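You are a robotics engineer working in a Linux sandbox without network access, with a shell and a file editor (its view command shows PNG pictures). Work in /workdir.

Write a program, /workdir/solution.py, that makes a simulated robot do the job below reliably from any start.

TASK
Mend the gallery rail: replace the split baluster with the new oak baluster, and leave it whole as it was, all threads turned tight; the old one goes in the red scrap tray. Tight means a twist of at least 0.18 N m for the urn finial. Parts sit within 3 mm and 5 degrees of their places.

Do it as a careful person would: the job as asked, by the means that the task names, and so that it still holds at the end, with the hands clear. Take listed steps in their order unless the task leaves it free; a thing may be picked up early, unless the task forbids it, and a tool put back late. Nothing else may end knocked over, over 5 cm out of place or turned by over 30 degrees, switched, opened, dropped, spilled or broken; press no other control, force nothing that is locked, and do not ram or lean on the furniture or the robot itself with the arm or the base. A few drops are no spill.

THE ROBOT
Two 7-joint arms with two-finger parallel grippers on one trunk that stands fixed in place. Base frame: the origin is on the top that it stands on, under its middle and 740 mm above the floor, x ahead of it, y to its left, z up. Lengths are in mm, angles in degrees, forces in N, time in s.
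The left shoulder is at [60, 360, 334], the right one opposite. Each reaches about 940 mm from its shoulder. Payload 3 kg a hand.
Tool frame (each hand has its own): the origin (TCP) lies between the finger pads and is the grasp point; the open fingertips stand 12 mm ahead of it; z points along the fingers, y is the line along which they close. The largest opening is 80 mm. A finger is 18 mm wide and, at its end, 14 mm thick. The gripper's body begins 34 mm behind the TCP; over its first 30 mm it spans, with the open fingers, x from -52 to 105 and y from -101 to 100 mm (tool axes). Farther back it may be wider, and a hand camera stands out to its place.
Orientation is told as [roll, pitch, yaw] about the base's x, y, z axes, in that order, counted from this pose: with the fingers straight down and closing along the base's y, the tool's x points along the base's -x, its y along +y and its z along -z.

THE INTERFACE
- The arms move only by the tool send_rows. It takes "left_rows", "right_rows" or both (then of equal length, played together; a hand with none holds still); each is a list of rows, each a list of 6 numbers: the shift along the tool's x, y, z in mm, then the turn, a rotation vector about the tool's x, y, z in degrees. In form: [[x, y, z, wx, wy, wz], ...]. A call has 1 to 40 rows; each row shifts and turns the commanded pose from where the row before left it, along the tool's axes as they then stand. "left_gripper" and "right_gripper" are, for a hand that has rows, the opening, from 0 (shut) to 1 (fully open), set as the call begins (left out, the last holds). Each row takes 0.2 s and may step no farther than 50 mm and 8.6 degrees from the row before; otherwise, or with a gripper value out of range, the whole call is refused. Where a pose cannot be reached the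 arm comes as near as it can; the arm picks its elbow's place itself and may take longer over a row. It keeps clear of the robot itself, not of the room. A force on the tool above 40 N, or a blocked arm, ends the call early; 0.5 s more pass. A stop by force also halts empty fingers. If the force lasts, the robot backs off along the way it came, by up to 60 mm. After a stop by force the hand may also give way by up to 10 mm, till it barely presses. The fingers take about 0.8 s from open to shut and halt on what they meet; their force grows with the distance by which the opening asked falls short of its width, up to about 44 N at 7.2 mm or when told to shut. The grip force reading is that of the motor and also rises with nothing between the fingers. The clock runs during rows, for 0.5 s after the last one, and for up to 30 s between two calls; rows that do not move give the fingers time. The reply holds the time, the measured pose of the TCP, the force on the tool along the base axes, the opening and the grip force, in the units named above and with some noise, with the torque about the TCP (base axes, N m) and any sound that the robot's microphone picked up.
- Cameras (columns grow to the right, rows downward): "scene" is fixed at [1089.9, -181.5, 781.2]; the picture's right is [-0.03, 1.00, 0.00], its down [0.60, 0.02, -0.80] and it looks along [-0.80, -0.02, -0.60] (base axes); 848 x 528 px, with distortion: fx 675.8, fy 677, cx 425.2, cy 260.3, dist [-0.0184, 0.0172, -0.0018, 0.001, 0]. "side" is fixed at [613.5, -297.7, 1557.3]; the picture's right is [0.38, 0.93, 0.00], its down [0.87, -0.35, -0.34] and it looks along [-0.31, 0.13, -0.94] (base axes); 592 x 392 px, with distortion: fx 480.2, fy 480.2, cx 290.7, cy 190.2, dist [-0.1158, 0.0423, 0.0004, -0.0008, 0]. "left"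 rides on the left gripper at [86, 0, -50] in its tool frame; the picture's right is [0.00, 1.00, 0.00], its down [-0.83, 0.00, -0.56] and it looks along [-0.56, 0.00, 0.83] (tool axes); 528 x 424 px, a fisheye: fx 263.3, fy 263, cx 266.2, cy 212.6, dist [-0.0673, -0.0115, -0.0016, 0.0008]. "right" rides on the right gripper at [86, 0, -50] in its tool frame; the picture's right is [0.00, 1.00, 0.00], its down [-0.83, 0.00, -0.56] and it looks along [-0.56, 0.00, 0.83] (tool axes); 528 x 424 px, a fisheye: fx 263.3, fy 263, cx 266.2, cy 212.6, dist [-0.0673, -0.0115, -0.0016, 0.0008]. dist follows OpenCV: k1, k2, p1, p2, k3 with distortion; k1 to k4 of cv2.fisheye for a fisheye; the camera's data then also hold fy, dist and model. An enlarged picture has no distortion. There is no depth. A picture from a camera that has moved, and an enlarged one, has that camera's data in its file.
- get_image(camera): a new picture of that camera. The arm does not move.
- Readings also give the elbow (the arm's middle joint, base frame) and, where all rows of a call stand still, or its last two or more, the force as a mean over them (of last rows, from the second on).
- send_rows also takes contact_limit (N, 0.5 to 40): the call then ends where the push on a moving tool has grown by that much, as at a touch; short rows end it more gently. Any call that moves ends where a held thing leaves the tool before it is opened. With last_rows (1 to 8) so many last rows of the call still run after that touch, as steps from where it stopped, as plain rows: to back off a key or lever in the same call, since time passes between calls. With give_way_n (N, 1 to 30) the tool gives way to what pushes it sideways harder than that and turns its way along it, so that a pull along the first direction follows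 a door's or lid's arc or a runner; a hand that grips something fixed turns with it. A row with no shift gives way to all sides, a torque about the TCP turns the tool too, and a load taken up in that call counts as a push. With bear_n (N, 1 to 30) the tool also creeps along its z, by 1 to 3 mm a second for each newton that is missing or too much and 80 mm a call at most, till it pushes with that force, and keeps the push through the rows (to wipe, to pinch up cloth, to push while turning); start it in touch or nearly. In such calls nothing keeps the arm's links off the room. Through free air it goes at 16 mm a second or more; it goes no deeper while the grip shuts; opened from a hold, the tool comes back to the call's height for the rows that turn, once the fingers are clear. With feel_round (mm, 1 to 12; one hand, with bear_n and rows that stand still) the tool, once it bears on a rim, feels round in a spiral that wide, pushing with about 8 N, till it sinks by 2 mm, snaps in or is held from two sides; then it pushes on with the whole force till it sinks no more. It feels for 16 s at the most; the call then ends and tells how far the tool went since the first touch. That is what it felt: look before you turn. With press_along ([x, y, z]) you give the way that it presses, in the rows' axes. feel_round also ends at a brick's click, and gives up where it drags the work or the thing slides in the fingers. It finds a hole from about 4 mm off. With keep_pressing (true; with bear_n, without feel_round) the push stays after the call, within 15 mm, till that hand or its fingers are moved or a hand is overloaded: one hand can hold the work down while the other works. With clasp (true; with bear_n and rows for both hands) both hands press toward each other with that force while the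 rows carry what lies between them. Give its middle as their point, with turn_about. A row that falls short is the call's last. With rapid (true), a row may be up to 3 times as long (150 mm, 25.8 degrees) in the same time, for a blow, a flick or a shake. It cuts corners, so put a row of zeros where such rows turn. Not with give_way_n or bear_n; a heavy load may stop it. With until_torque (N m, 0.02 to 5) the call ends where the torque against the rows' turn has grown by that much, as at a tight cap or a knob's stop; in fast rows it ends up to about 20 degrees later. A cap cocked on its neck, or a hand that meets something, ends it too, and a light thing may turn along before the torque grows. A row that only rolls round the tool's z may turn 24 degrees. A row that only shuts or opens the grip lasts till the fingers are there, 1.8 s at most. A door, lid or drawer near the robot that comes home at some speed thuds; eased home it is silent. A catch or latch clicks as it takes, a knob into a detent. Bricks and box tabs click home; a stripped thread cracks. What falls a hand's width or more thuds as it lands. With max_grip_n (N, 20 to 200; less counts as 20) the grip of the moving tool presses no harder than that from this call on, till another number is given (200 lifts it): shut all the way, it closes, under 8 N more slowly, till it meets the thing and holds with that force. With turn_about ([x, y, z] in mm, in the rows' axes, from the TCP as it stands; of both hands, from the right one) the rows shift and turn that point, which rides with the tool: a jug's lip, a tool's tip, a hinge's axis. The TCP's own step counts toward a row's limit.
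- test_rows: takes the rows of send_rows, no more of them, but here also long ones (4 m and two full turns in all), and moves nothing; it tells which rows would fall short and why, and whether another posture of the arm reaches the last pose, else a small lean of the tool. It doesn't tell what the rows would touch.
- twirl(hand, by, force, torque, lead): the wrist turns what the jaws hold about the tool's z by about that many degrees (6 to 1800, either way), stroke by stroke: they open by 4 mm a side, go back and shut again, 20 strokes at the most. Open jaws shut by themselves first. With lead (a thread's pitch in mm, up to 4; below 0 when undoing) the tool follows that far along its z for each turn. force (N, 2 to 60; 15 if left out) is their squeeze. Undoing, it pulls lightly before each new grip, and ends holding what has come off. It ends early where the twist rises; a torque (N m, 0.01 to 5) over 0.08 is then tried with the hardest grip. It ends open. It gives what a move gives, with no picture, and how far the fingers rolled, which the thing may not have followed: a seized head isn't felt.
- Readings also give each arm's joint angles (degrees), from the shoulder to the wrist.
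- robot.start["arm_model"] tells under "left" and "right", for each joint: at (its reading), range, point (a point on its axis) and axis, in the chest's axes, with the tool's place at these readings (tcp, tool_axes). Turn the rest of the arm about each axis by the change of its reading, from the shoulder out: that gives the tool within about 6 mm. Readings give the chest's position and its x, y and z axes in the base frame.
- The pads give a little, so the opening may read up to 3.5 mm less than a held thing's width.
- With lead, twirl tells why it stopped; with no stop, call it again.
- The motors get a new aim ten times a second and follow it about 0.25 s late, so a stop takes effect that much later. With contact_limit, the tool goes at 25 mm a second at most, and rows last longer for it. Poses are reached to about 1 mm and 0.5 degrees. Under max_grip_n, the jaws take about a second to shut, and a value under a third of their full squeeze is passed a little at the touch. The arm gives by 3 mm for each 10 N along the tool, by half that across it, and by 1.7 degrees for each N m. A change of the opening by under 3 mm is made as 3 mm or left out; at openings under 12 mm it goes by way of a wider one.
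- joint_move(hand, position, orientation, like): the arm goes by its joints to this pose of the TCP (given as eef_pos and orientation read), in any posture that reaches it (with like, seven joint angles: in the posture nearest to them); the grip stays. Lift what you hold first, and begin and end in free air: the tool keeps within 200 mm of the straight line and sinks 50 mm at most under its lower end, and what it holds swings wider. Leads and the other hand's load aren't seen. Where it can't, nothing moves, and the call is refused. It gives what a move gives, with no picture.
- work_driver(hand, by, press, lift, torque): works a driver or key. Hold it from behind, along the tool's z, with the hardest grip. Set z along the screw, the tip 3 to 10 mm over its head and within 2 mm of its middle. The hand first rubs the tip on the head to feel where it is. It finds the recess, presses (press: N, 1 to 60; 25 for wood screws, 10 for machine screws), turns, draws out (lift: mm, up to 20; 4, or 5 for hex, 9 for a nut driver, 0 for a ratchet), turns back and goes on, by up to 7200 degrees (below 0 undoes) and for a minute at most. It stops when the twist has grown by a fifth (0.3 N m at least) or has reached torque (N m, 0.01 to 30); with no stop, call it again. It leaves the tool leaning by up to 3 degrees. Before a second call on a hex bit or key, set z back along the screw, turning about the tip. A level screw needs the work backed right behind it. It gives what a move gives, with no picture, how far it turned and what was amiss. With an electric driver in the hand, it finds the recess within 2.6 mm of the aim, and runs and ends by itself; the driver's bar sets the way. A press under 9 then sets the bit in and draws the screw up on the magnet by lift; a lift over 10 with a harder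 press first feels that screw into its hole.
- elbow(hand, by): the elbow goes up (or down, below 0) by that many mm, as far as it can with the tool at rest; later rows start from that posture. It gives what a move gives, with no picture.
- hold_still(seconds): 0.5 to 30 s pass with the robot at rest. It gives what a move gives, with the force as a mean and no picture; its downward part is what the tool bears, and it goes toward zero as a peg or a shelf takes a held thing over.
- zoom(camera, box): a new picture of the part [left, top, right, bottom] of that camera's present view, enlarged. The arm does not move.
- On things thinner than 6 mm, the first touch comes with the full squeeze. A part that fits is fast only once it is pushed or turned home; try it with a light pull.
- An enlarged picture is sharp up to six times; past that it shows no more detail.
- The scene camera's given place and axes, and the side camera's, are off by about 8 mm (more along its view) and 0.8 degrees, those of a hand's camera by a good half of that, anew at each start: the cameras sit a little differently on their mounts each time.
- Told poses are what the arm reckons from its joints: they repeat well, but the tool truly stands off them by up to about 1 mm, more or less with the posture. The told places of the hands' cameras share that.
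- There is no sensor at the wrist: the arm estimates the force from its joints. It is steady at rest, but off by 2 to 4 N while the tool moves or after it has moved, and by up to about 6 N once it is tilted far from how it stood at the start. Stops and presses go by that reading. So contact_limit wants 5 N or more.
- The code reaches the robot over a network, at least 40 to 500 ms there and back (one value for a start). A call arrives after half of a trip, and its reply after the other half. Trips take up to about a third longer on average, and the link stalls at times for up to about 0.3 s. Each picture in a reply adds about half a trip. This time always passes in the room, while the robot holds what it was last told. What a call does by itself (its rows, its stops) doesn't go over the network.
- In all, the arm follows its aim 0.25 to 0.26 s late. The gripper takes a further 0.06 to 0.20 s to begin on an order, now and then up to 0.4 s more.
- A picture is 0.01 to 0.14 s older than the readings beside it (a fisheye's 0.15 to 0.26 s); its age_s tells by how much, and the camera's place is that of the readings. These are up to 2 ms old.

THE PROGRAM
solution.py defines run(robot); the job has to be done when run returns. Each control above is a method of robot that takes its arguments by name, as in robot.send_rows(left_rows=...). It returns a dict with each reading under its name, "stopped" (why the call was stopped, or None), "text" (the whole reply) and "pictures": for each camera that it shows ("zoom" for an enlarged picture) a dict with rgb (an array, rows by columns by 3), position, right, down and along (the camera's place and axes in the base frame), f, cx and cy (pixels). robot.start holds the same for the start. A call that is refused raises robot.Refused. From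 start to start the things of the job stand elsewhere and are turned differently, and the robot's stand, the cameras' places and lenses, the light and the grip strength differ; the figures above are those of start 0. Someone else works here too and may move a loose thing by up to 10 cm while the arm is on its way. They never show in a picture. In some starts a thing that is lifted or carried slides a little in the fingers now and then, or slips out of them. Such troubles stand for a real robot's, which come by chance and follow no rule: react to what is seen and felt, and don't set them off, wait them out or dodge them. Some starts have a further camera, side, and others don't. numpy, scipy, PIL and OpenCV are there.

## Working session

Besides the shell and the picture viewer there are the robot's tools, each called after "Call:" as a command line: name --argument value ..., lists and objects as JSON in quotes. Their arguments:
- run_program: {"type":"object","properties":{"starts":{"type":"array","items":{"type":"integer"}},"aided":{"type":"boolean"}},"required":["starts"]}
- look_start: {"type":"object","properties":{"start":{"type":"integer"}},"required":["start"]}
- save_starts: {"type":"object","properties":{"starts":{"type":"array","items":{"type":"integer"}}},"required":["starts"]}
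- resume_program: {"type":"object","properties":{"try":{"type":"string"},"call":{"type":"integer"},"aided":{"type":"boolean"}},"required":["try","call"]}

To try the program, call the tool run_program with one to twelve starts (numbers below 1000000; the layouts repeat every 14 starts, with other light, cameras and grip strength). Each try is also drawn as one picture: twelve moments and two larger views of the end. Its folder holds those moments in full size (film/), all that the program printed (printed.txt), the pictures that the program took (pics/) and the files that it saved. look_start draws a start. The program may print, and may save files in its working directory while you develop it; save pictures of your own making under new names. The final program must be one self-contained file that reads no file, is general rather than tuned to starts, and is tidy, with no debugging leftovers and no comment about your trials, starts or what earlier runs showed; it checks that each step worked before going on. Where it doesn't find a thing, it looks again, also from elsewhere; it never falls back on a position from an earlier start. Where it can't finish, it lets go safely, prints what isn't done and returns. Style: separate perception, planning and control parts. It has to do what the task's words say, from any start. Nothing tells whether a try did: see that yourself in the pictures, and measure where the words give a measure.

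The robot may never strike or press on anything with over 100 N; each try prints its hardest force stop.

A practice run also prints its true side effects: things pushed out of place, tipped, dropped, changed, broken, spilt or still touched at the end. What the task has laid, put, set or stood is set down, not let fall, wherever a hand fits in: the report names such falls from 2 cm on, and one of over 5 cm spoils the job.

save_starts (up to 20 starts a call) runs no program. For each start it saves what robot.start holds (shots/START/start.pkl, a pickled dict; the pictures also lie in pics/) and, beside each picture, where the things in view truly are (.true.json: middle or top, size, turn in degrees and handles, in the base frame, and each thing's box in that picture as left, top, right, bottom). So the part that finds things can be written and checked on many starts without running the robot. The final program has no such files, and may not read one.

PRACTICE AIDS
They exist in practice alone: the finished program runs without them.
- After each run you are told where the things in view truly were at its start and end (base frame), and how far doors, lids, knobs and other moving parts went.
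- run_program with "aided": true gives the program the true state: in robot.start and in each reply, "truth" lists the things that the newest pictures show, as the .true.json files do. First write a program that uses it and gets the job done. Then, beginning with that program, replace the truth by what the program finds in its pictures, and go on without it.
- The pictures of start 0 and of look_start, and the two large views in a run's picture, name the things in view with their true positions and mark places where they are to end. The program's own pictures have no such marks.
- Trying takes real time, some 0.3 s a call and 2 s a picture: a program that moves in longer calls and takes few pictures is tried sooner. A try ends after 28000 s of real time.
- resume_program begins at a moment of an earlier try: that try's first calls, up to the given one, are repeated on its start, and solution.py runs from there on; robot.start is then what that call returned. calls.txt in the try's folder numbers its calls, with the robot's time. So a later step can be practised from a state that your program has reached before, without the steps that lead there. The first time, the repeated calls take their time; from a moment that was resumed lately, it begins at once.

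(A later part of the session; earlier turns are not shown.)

```bash
cd /workdir; ls runs | tail -20; wc -l src/*; cat src/00_head.py src/10_models.py
```

```text
023_start13
023_start3
023_start5
023_start8
023_start9
024_start5
025_start10
025_start11
025_start13
025_start3
025_start5
025_start8
025_start9
026_start16
026_start17
026_start18
026_start23
026_start24
026_start25
026_start27
   155 src/00_head.py
   211 src/10_models.py
   304 src/20_sight.py
   110 src/25_scene.py
   303 src/30_arm.py
   238 src/35_plan.py
   242 src/40_control.py
   281 src/45_scout.py
   217 src/47_joiner.py
   135 src/50_job.py
  2196 total
"""Replace the split baluster of the gallery rail.

The rail is taken apart from the top (finials, top rail, sub rail), the split
baluster is laid in the scrap tray, the new one is set in its mortise, and the
parts go back in the order of the assembly card.

Sections: geometry, part models, perception, planning, control, the job.
Lengths are in mm, angles in degrees, poses are 4 x 4 matrices.
"""
import re
from collections import deque, namedtuple
from contextlib import suppress
from copy import copy
from functools import cached_property
from itertools import product

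import cv2
import numpy as np
from scipy import ndimage
from scipy.optimize import least_squares
from scipy.spatial.transform import Rotation

HANDS = ("left", "right")


class Trouble(Exception):
    """A step did not work as planned."""


class NoWay(Trouble):
    """The arm cannot or will not get to a place."""


# =============================================================================
# Geometry
# =============================================================================

X, Y, Z = np.eye(3)
FINGERS_DOWN = np.diag([-1.0, 1.0, -1.0])
CORNERS = np.array(list(product((-1, 1), repeat=3)))


def pose(position=(0, 0, 0), axes=np.eye(3)):
    T = np.eye(4)
    T[:3, :3], T[:3, 3] = axes, position
    return T


def rotation(vector):
    return Rotation.from_rotvec(vector, degrees=True).as_matrix()


def rotation_vector(R):
    return Rotation.from_matrix(R).as_rotvec(degrees=True)


def turn(axis, angle):
    return pose(axes=rotation(axis * angle))


def flat_pose(x, y, z=0.0, yaw=0.0):
    return pose((x, y, z), rotation(Z * yaw))


def shifted(T, offset):
    return pose(T[:3, 3] + offset, T[:3, :3])


def inverse(T):
    return pose(-T[:3, :3].T @ T[:3, 3], T[:3, :3].T)


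def apply(T, points):
    return np.asarray(points, float) @ T[:3, :3].T + T[:3, 3]


def twist(six):
    """The pose given by a shift and a rotation vector."""
    return pose(six[:3], rotation(six[3:]))


def untwist(T):
    return np.r_[T[:3, 3], rotation_vector(T[:3, :3])]


def heading(vector):
    return np.degrees(np.arctan2(vector[1], vector[0]))


def angle_between(a, b):
    return np.degrees(np.arctan2(np.linalg.norm(np.cross(a, b)), np.dot(a, b)))


def unit(v):
    return v / np.maximum(np.linalg.norm(v, axis=-1, keepdims=True), 1e-9)


def tool_down(position, yaw):
    return pose(position, rotation(Z * yaw) @ FINGERS_DOWN)


def interpolate(A, B, step, swing):
    """Poses on the straight way from A (left out) to B."""
    move, spin = B[:3, 3] - A[:3, 3], rotation_vector(A[:3, :3].T @ B[:3, :3])
    count = int(np.ceil(max(np.linalg.norm(move) / step, np.linalg.norm(spin) / swing, 1e-6)))
    return [pose(A[:3, 3] + move * s, A[:3, :3] @ rotation(spin * s))
            for s in np.arange(1, count + 1) / count]


class Boxes:
    """A set of oriented boxes."""

    def __init__(self, centre=(), axes=(), half=()):
        self.centre = np.reshape(centre, (-1, 3))
        self.axes = np.reshape(axes, (-1, 3, 3))
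        self.half = np.reshape(half, (-1, 3))

    @classmethod
    def spanning(cls, *spans):
        """Boxes along the axes, each given as (x0, x1, y0, y1, z0, z1)."""
        spans = np.reshape(spans, (-1, 3, 2))
        return cls(spans.mean(2), [np.eye(3)] * len(spans), np.ptp(spans, axis=2) / 2)

    def __add__(self, other):
        return Boxes(np.r_[self.centre, other.centre], np.r_[self.axes, other.axes],
                     np.r_[self.half, other.half])

    def at(self, T):
        return Boxes(apply(T, self.centre), T[:3, :3] @ self.axes, self.half)

    def distance(self, points):
        """Signed distance of points (..., 3) from each box (..., boxes)."""
        local = (points[..., None, None, :] - self.centre[:, None]) @ self.axes
        out = np.abs(local[..., 0, :]) - self.half
        return np.linalg.norm(np.maximum(out, 0), axis=-1) + np.minimum(out.max(-1), 0)

    def gap(self, poses, other):
        """Lower bound of the distance to other boxes, with these carried to each of the poses."""
        if not len(self.half) or not len(other.half):
            return np.full(len(poses), np.inf)
        axes = poses[:, None, :3, :3] @ self.axes
        centre = self.centre @ poses[:, :3, :3].transpose(0, 2, 1) + poses[:, None, :3, 3]
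        offset = (other.centre - centre[:, :, None])[..., None, :]
        overlap = np.abs(axes.transpose(0, 1, 3, 2)[:, :, None] @ other.axes)
        along_own = (np.abs(offset @ axes[:, :, None])[..., 0, :] - self.half[:, None]
                     - (overlap @ other.half[..., None])[..., 0])
        along_other = (np.abs(offset @ other.axes)[..., 0, :] - other.half
                       - (self.half[:, None, None] @ overlap)[..., 0, :])
        return np.maximum(along_own.max(-1), along_other.max(-1)).min((1, 2))

    def lowest(self, poses):
        """Height of the lowest corner at each of the poses."""
        up = poses[:, 2, :3]
        reach = (np.abs(np.einsum("ni,bij->nbj", up, self.axes)) * self.half).sum(-1)
        return (up @ self.centre.T + poses[:, 2, 3:] - reach).min(1)


# =============================================================================
# Part models
# =============================================================================

FACETS = 28
EDGE_SPACING = 1.5


class Shape:
    """A rigid body of convex pieces, with points spread along its edges.

    edges:  point, direction and the normals of the two faces that meet there
    planes: the faces of each piece; bounds: a sphere round each piece
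    """

    def __init__(self, edges=(), planes=(), bounds=()):
        self.edges = np.reshape(edges, (-1, 4, 3))
        self.planes = np.reshape(planes, (-1, FACETS + 2, 4))
        self.bounds = np.reshape(bounds, (-1, 4))

    def __add__(self, other):
        return Shape(np.r_[self.edges, other.edges], np.r_[self.planes, other.planes],
                     np.r_[self.bounds, other.bounds])

    def at(self, T):
        edges = self.edges @ T[:3, :3].T
        edges[:, 0] += T[:3, 3]
        return Shape(edges, self.planes @ inverse(T), np.c_[apply(T, self.bounds[:, :3]), self.bounds[:, 3]])

    def blank(self):
        """The same body as a mere obstacle to the view."""
        return Shape((), self.planes, self.bounds)

    def hides(self, eye, points):
        """Which of the points lie behind or inside a piece."""
        if len(points) > 2000:
            return np.concatenate([self.hides(eye, some) for some in np.array_split(points, len(points) // 1500 + 1)])
        length = np.linalg.norm(points - eye, axis=1)
        rays, centres = (points - eye) / length[:, None], self.bounds[:, :3] - eye
        aside = (centres ** 2).sum(1) - (rays @ centres.T) ** 2
        ray, piece = np.nonzero(aside < self.bounds[:, 3] ** 2)
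        height = (self.planes @ np.r_[eye, 1] + 0.08)[piece]
        slope = np.einsum("npi,ni->np", self.planes[piece, :, :3], rays[ray])
        meet = -height / np.where(np.abs(slope) < 1e-9, 1e-9, slope)
        enter = np.where(slope <= -1e-9, meet, 0).max(1)
        leave = np.minimum(np.where(slope > -1e-9, meet, np.inf).min(1), length[ray])
        hidden = np.zeros(len(points), bool)
        hidden[ray[enter < leave]] = True
        return hidden


def edge_points(start, end, normal_a, normal_b):
    start, end, normal_a, normal_b = (np.reshape(v, (-1, 3)) for v in (start, end, normal_a, normal_b))
    counts = np.ceil(np.linalg.norm(end - start, axis=1) / EDGE_SPACING).astype(int)
    index = np.repeat(np.arange(len(counts)), counts)
    share = (np.arange(len(index)) - np.repeat(np.cumsum(counts) - counts, counts) + 0.5) / counts[index]
    way = (end - start)[index]
    return np.stack([start[index] + way * share[:, None], unit(way), normal_a[index], normal_b[index]], 1)


def loft(rings):
    """The solid through polygons that follow each other along z, each running anticlockwise."""
    rings = np.array(rings, float)
    ahead = np.roll(rings, -1, 1)
    sides = unit(np.cross(ahead[1:] - rings[:-1], rings[1:] - ahead[:-1]))
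    cap = np.broadcast_to(Z, sides[:1].shape)
    edges = np.r_[edge_points(rings, ahead, np.r_[-cap, sides], np.r_[sides, cap]),
                  edge_points(rings[:-1], rings[1:], sides, np.roll(sides, 1, 1))]
    planes, bounds = [], []
    for low, high, normals in zip(rings, rings[1:], sides):
        if high[0, 2] > low[0, 2]:
            corners = np.r_[low, high]
            normals = np.resize(np.r_[normals, [Z, -Z]], (FACETS + 2, 3))
            planes.append(np.c_[normals, -(normals @ corners.T).max(1)])
            bounds.append(np.r_[corners.mean(0), np.linalg.norm(corners - corners.mean(0), axis=1).max()])
    return Shape(edges, planes, bounds)


def circle(radius, z):
    angle = np.arange(FACETS) * 2 * np.pi / FACETS
    return np.c_[radius * np.cos(angle), radius * np.sin(angle), np.full(FACETS, z)]


def rectangle(x, y, z):
    return np.array([(x, y, z), (-x, y, z), (-x, -y, z), (x, -y, z)], float)


def turned(*profile):
    return loft([circle(radius, z) for radius, z in profile])


def moulded(stretch, *profile):
    """A block with this profile of half widths and heights all round, and longer along x by stretch each way."""
    return loft([rectangle(half + stretch, half, z) for half, z in profile])


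def hole(rim):
    """The rim of a hole in a top face."""
    ahead = np.roll(rim, -1, 0)
    return Shape(edge_points(rim, ahead, np.broadcast_to(Z, rim.shape), unit(np.cross(Z, ahead - rim))))


def in_a_row(shape, places):
    return sum((shape.at(flat_pose(x, 0)) for x in places), Shape())


def solid(boxes, grown=0.0):
    return sum((loft([rectangle(*half[:2], z) for z in (-half[2], half[2])]).at(pose(centre, axes))
                for centre, axes, half in zip(boxes.centre, boxes.axes, boxes.half + grown)), Shape()).blank()


MORTISES = (-112.0, -56.0, 0.0, 56.0, 112.0)
STUDS = (-168.0, 168.0)
BASE_TOP, POST_TOP, STUD_TOP = 30.0, 150.0, 189.0
BALUSTER_SEAT, TOP_RAIL_SEAT, FINIAL_SEAT = 19.0, 164.0, 182.0
TRAY_FLOOR = 4.0
THREAD_PITCH, THREAD_LENGTH = 1.0, 6.3
TABLE_SIZE, TABLE_TINT = (1200, 720), np.array([-0.35, -0.01])

STUD = turned((2.9, POST_TOP), (2.9, STUD_TOP - 0.9), (2.05, STUD_TOP))
POST_SECTION = [(20, -17), (20, 17), (17, 20), (-17, 20), (-20, 17), (-20, -17), (-17, -20), (17, -20)]
FRAME = (moulded(166, (33.9, 0), (33.9, 25.6), (30.1, BASE_TOP))
         + in_a_row(hole(rectangle(7.3, 7.3, BASE_TOP)), MORTISES)
         + in_a_row(loft([[(x, y, z) for x, y in POST_SECTION] for z in (BASE_TOP, POST_TOP)]) + STUD, STUDS))
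BALUSTER = (moulded(0, (5.4, 0), (7, 1.6), (7, 11)) + moulded(0, (11, 11), (11, 29), (9, 31.4))
            + turned((7.5, 31.4), (10, 33), (10, 35.5), (5.8, 39.1), (9, 44.3), (10.6, 52), (10.2, 60), (7.8, 73),
                     (6, 87.5), (5, 101), (8.6, 102.6), (8.6, 105.1), (6, 106.5), (8.4, 113))
            + moulded(0, (9, 113), (11, 115), (11, 131)) + moulded(0, (7, 131), (7, 140.4), (5.4, 142)))
SUB_RAIL = (moulded(170, (19.1, 0), (20, 0.9), (20, 13.1), (19.1, 14)) + in_a_row(hole(rectangle(7.3, 7.3, 14)), MORTISES)
            + in_a_row(hole(circle(3.55, 14)), STUDS))
TOP_RAIL = (moulded(171.5, (23, 0), (25.55, 2.6), (25.6, 12), (23.3, 16.2), (20.6, 18))
            + in_a_row(hole(circle(3.55, 18)), STUDS))
FINIAL = turned((14.9, 0), (14.9, 3.9), (7.7, 8.7), (8.6, 12.2), (11.85, 14.9), (15.9, 19.9), (17.45, 26.75),
                (17.35, 33.9), (14.5, 37.7), (15.75, 39.95), (4.05, 48.15), (5.15, 51.9), (1.95, 55.9))
TRAY = moulded(30, (60, 0), (60, 30)) + hole(rectangle(86, 56, 30))

# A way to rest on a top: the length, width and height that the part then has, and its pose, centred and along x.
Resting = namedtuple("Resting", "size pose")
Kind = namedtuple("Kind", "name shape boxes colour restings")


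def either_way(size, T):
    return [Resting(size, T), Resting(size, turn(Z, 180) @ T)]


def resting_sizes(kind):
    """A kind's resting poses, by the size that it has in them."""
    return {size: [resting.pose for resting in kind.restings if resting.size == size] for size, _ in kind.restings}


FRAME_KIND = Kind("frame", FRAME,
                  Boxes.spanning((-200, 200, -34, 34, 0, BASE_TOP),
                                 *[(x - 20, x + 20, -20, 20, BASE_TOP, POST_TOP) for x in STUDS],
                                 *[(x - 3, x + 3, -3, 3, POST_TOP, STUD_TOP) for x in STUDS]),
                  "wood", [])
BALUSTER_KIND = Kind("baluster", BALUSTER, Boxes.spanning((-11, 11, -11, 11, 11, 131), (-7, 7, -7, 7, 0, 142)),
                     "wood", either_way((138, 18, 14), pose((-71, 0, 11), rotation(Y * 90))))
SUB_RAIL_KIND = Kind("sub rail", SUB_RAIL, Boxes.spanning((-190, 190, -20, 20, 0, 14)),
                     "wood", [Resting((380, 40, 10), pose())])
TOP_RAIL_KIND = Kind("top rail", TOP_RAIL, Boxes.spanning((-197, 197, -25.5, 25.5, 0, 18)),
                     "wood", [Resting((394, 51, 12), pose())])
FINIAL_KIND = Kind("finial", FINIAL, Boxes.spanning((-17, 17, -17, 17, 0, 56)),
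                   "wood", [Resting((32, 32, 28), pose()),
                            *either_way((50, 30, 18), pose((-28, 0, 17.4), rotation(Y * 90)))])
TRAY_KIND = Kind("tray", TRAY,
                 Boxes.spanning((-90, 90, -60, -56, 0, 30), (-90, 90, 56, 60, 0, 30),
                                (-90, -86, -60, 60, 0, 30), (86, 90, -60, 60, 0, 30)),
                 "red", [Resting((180, 120, 20), pose())])


class Place:
    """A pose on the table, or one relative to whatever bears it: the frame, the tray or a hand."""

    def __init__(self, offset=None, base=None):
        self.put(offset, base)

    def put(self, offset, base=None):
        self.offset, self.base = offset, base

    @property
    def pose(self):
        return self.offset if self.base is None else self.base.pose @ self.offset


class Part(Place):
    """A thing of the job. Its offset is None until it has first been seen.

    lost:   it is no longer where it was last known to be
    astray: it is on the frame, but not properly in its seat
    tight:  its thread has been turned tight
    """

    def __init__(self, name, kind, seat=None):
        super().__init__()
        self.name, self.kind, self.seat = name, kind, seat
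        self.lost, self.astray, self.tight = seat is None, False, False

    @property
    def middle(self):
        return apply(self.pose, self.kind.boxes.centre.mean(0))

    def lose(self):
        """Notes that it has to be looked for on the table."""
        self.put(self.pose)
        self.lost = True

    def note(self, T):
        """Notes where it has been seen, on whatever bears it."""
        self.offset, self.lost = T if self.base is None else inverse(self.base.pose) @ T, False
```

```bash
cd /workdir; cat src/47_joiner.py src/50_job.py
```

```text
# =============================================================================
# Control: handling the parts
# =============================================================================

SQUARED_BY_PADS = np.array([1, 0, 1, 0, 1, 0])
PAST_A_HELD_RAIL = (150, -150, 125, -125)   # how far aside the camera sees past it
MOST_TURNS = 10
SNUG, TIGHT, TIGHT_ENOUGH = 0.3, 0.33, 0.24   # N m


class Joiner:
    """Takes parts up, sets them down, fits them and turns their threads."""

    def __init__(self, body, scout):
        self.body, self.scout, self.scene = body, scout, body.scene

    def look_at(self, hand, part, access):
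        """Goes to where an access begins and measures the part there."""
        self.body.rest(self.body.other(hand))
        self.body.travel(hand, access.postures[0])
        self.remeasure(hand, part)

    def remeasure(self, hand, part):
        """Measures a part, which has to be about where it was."""
        before = part.pose
        self.scout.measure(hand, part)
        if misplacement(part, before, part.pose) > 12:
            raise Trouble(f"the {part.name} has been moved")

    def approach(self, hand, part, grasp, access):
        """Brings the open fingers round a part."""
        hand.open(opening_for(part, grasp))
        self.look_at(hand, part, access)
        _, near, T = way_in(part, part.pose @ grasp)
        hand.line(near, trim=0.6)
        self.scout.confirm(hand, part)
        hand.way_back = [near]
        hand.glide(T)
        hand.settle([X * 20, -X * 20], 0.4)

    def seize(self, hand, part, grasp):
        offset, base = part.offset, part.base
        miss = untwist(inverse(hand.pose) @ part.pose @ grasp)
        hand.close()
        part.put(twist(miss * SQUARED_BY_PADS) @ inverse(grasp), hand)
        if not hand.grips(part):
            part.put(offset, base)
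            raise Trouble(f"the fingers did not get the {part.name}")

    def take(self, hand, part, grasp, access):
        on_frame = part.base is self.scene.frame
        self.approach(hand, part, grasp, access)
        out = way_out(part, hand.aim, on_frame)
        if on_frame and part.kind is FINIAL_KIND:
            self.unscrew(hand, part, grasp, access)
        else:
            self.seize(hand, part, grasp)
        part.astray = False
        hand.way_back = out
        hand.back_out()
        self.scout.measure_held(hand, part)

    def bring(self, hand, part, access):
        """Carries a held part to its place, and leaves it there."""
        scene, place = self.scene, access.place
        if place.base is scene.tray:
            self.look_at(hand, scene.tray, access)
        elif place.base is scene.top_rail:
            over = hand.arm.tool_at(access.postures[0])[0]
            if self.body.visit(hand, [over @ pose(Y * aside) for aside in PAST_A_HELD_RAIL]):
                self.remeasure(hand, scene.top_rail)
        self.body.travel(hand, access.postures[-1])
        if place.base is not scene.frame:
            self.set_down(hand, part, place)
        elif part.kind is FINIAL_KIND:
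            self.screw_on(hand, part, access)
        else:
            self.fit_in(hand, part, place)
        self.leave(hand, part)

    def leave(self, hand, part):
        hand.open(opening_for(part, inverse(part.pose) @ hand.aim))
        hand.way_back = hand.way_back[-1:] if part.tight else [backed(hand.aim, APPROACH)]
        hand.back_out()
        self.scout.confirm(hand, part)

    def set_down(self, hand, part, place):
        self.scout.measure_held(hand, part)
        T = place.pose @ inverse(part.offset)
        hand.line(raised(T, 45), trim=0.6)
        hand.way_back = way_out(part, T, False)
        hand.glide(raised(T, 8))
        if not hand.lower(raised(T, -4)) or abs(hand.pose[2, 3] - T[2, 3]) > 4:
            raise Trouble(f"the {part.name} did not come to rest where it should")
        part.put(place.pose)

    def let_go(self, hand):
        """Lowers a held part straight down onto whatever is there, and leaves it."""
        part, start = self.body.held(hand), hand.aim
        hand.line(raised(start, -self.body.load(hand).lowest(start[None])[0] - 4), step=4, contact_limit=7)
        hand.open(hand.opening)
        part.lose()
        hand.way_back = [backed(hand.aim, APPROACH)]

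    def fit_in(self, hand, part, place):
        """Lowers a baluster into its mortise, or a rail over the studs."""
        pins, entry = handling(part).pins, handling(part).entry
        for _ in range(3):
            self.scout.measure_held(hand, part)
            if part.kind is BALUSTER_KIND:
                self.scout.measure(hand, self.scene.frame)
            T = place.pose @ inverse(part.offset)
            for above in way_out(part, T, True)[::-1]:
                hand.line(above, trim=0.6)
            hand.way_back = way_out(part, T, True)
            hand.glide(raised(T, entry + 5))
            hand.settle(apply(part.offset, pins))
            if self.sinks(hand, part, place, T, entry - 8) and self.sinks(hand, part, place, T, 0):
                return part.put(place.offset, self.scene.frame)
            hand.back_out()
        raise Trouble(f"the {part.name} does not go into its place")

    def sinks(self, hand, part, place, T, height):
        """Lowers a held part to a height over its seat; tells whether it got there squarely."""
        hand.lower(raised(T, height or -3))
        self.scout.measure_held(hand, part)
        pins = handling(part).pins
        return np.abs(apply(part.pose, pins) - apply(raised(place.pose, height), pins)).max() < 3

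    def stroke(self, hand, access, ahead=0.0):
        """The rolls from the planned grasp at which a forward stroke at a finial begins and ends."""
        low, high = (hand.room_to_roll(roll, ahead) for roll in access.rolls)
        length = min(high - low, LONGEST_STROKE)
        if length < LEAST_STROKE / 2:
            raise Trouble("there is no room to turn the finial")
        first = np.clip(-length / 2, low, high - length)
        return first, first + length

    def unscrew(self, hand, part, grasp, access):
        """From open fingers round a finial to holding it just over its stud."""
        first, last = self.stroke(hand, access)
        roll = travel = 0.0
        part.tight = False
        hand.open(handling(part).width + 14)
        for needed in THREAD_LENGTH + THREAD_PITCH * np.array([0.6, 2.5, 5]):
            while travel < needed:
                risen = hand.aim[2, 3] - FINIAL_SEAT - FINIAL_GRIP
                hand.roll(last - roll, hand.opening, min(travel, THREAD_LENGTH) - risen)
                hand.roll(first - last, 0)
                roll, travel = first, travel + THREAD_PITCH * (last - first) / 360
            hand.roll(-roll, hand.opening)
            roll, T = 0.0, hand.aim
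            hand.settle([Z * 0], 0.5)
            hand.close()
            part.put(inverse(grasp), hand)
            hand.way_back = [raised(T, 30)]
            if not hand.line(raised(T, 11), step=3, contact_limit=12) and self.scout.stays_down(hand, part):
                return
            part.put(part.seat, self.scene.frame)
            hand.line(T, step=3)
        raise Trouble("the finial does not come off")

    def screw_on(self, hand, part, access):
        self.scout.measure_held(hand, part)
        if angle_between(part.offset[:3, 2], -Z) > 3 or np.hypot(*part.offset[:2, 3]) > 2.5:
            raise Trouble("the finial sits askew in the fingers")
        self.scout.measure(hand, self.scene.frame)
        foot, entry = self.scout.stud_foot(hand, part), handling(part).entry
        first, last = self.stroke(hand, access, hand.aim[2, 3] - foot[2] - FINIAL_GRIP - entry / 2)
        on_axis = tool_down(foot + Z * FINIAL_GRIP, heading(-hand.aim[:3, 0]))
        T = pose(foot, on_axis[:3, :3]) @ pose(-part.offset[:3, 3])
        hand.way_back = way_out(part, T, True)
        hand.line(raised(T, entry + 6), trim=0.6)
        hand.settle([part.offset[:3, 3]])
        if not hand.lower(raised(T, entry - 5)):
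            raise Trouble("the finial did not meet its stud")
        hand.roll(np.clip(last, 0, 40))
        part.put(part.seat, self.scene.frame)
        hand.roll(first - np.clip(last, 0, 40), handling(part).width + 14)
        self.tighten(hand, part, raised(on_axis, THREAD_LENGTH) @ turn(Z, first), last - first)

    def retighten(self, hand, part, grasp, access):
        self.approach(hand, part, grasp, access)
        first, last = self.stroke(hand, access)
        hand.roll(first)
        self.tighten(hand, part, hand.aim, last - first)
        self.leave(hand, part)

    def tighten(self, hand, part, start, length):
        """Turns a finial down its thread, by strokes that each begin at the pose start, and tries how tight it is."""
        depth = start[2, 3] - FINIAL_SEAT - FINIAL_GRIP
        for turned_so_far in np.arange(length, MOST_TURNS * 360, length):
            ending = hand.twirl(length, SNUG)
            hand.roll_to(raised(start, -(depth if ending else min(THREAD_PITCH * turned_so_far / 360, depth))))
            if ending:
                break
        if "twist" not in ending:
            part.astray = True
            raise Trouble("the finial does not come tight")
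        part.tight = self.twist_borne(hand, min(length, 30)) > TIGHT_ENOUGH
        if not part.tight:
            raise Trouble("the finial is not tight yet")

    def twist_borne(self, hand, most_roll):
        """Turns on in small steps with a light grip; gives the highest twist that the thread took."""
        idle = hand.twist_felt()
        hand.close(25)
        idle, felt = (idle + hand.twist_felt()) / 2, [0.0]
        most = 0.0
        while 2 * len(felt) <= most_roll and most < TIGHT:
            hand.roll(2)
            hand.send([STILL])
            felt.append(hand.twist_felt() - idle)
            most = max(most, np.mean(felt[-2:]))
        return most


# =============================================================================
# The job
# =============================================================================

MOST_SETBACKS = 25


class Job:
    """Does whatever step the state of the scene calls for, till none is left."""

    def __init__(self, robot):
        hands = Link(robot).hands
        self.scene = Scene([hand.arm.foot for hand in hands.values()])
        self.body = Body(hands, self.scene)
        self.dispatcher = Dispatcher(self.body.planner)
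        self.scout = Scout(self.body)
        self.joiner = Joiner(self.body, self.scout)
        self.inspected = False
        self.setbacks = 0

    def next_step(self):
        """What is due, as its name and a function that does it, or None when all is done."""
        scene, body, dispatcher = self.scene, self.body, self.dispatcher
        if scene.split is None:
            return "find the parts", lambda: self.scout.explore(body.hands[HANDS[self.setbacks % 2]])
        for hand in body.hands.values():
            if body.held(hand):
                return f"put the {body.held(hand).name} aside", lambda: self.put_aside(hand)
        for part in scene.parts:
            if part.lost:
                return f"find the {part.name}", lambda: self.scout.search(part)
        missing = sorted((part for part in scene.loose() if part.seat is not None and part is not scene.split),
                         key=lambda part: part.seat[2, 3])
        wrong = [part for part in scene.seated() if part.astray or part is scene.split]
        lowest = min((part.seat[2, 3] for part in wrong + missing), default=np.inf)
        in_the_way = wrong + [part for part in scene.seated() if part.seat[2, 3] > lowest]
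        part = max(in_the_way, key=lambda part: part.seat[2, 3], default=scene.split)
        if part is not scene.split:
            return f"take off the {part.name}", lambda: self.move(part, dispatcher.parking_with_room_left(part))
        if not scene.in_tray(part):
            return f"scrap the {part.name}", lambda: self.move(part, dispatcher.scrap_places())
        for part in scene.finials:
            if part.base is scene.frame and not part.tight:
                return "tighten the finial", lambda: self.retighten(part)
        for part in missing:
            return f"fit the {part.name}", lambda: self.move(part, dispatcher.seat(part))
        if not self.inspected:
            return "check the result", self.inspect
        return None

    def ready(self, arm):
        """The hand of an arm, its camera calibrated."""
        hand = self.body.hands[arm.name]
        if not hand.calibrated:
            self.scout.calibrate(hand)
        return hand

    def move(self, part, goals):
        """Brings a part to one of the goals or, where that cannot be done in one go, to a better place on the table."""
        self.inspected = False
        try:
            arm, grasp, pick, drop = self.dispatcher.transfer(part, goals)
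        except Trouble:
            self.setbacks += 1
            arm, grasp, pick, drop = self.dispatcher.transfer(part, self.dispatcher.stopovers(part, goals))
        hand = self.ready(arm)
        if drop.place.base is self.scene.frame and is_rail(part):
            self.joiner.look_at(hand, self.scene.frame, drop)
        self.joiner.take(hand, part, grasp, pick)
        self.joiner.bring(hand, part, drop)

    def put_aside(self, hand):
        """Parks the part that a hand holds or, where there is no room for it, puts it back in its seat."""
        part, dispatcher = self.body.held(hand), self.dispatcher
        for goals in (dispatcher.parking(part), dispatcher.seat(part)):
            for drop in dispatcher.drops(hand.arm, part, inverse(part.offset), goals, hand.arm.q):
                with suppress(NoWay):
                    return self.joiner.bring(hand, part, drop)
        raise Trouble(f"no place for the {part.name}")

    def retighten(self, part):
        for arm, grasp, pick in self.dispatcher.picks(part, handling(part).grasps):
            return self.joiner.retighten(self.ready(arm), part, grasp, pick)
        raise Trouble("no way to get at the finial")

    def inspect(self):
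        self.scout.inspect()
        self.inspected = True

    def recover(self):
        """Brings both hands into free air after a step has gone wrong."""
        for hand in self.body.hands.values():
            part = self.body.held(hand)
            if part and not hand.grips(part):
                part.lose()
            with suppress(Trouble):
                if not self.body.held(hand):
                    hand.open(hand.opening)
                hand.back_out()
            hand.way_back = []

    def work(self):
        while self.setbacks < MOST_SETBACKS:
            step = self.next_step()
            if step is None:
                return
            try:
                print(f"Step: {step[0]}")
                step[1]()
            except Trouble as trouble:
                print(f"Setback: {trouble}")
                self.setbacks += 1
                self.recover()

    def finish(self):
        """Leaves the hands empty and clear, and tells how the job stands."""
        for hand in self.body.hands.values():
            for attempt in (self.put_aside, self.joiner.let_go):
                if self.body.held(hand):
                    with suppress(Trouble):
                        attempt(hand)
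                    self.recover()
        for hand in self.body.hands.values():
            with suppress(Trouble):
                self.body.rest(hand)
        step = self.next_step()
        print(f"Not done. Still to do, first of all: {step[0]}" if step else "The gallery rail is mended.")


def run(robot):
    job = Job(robot)
    job.work()
    job.finish()
```

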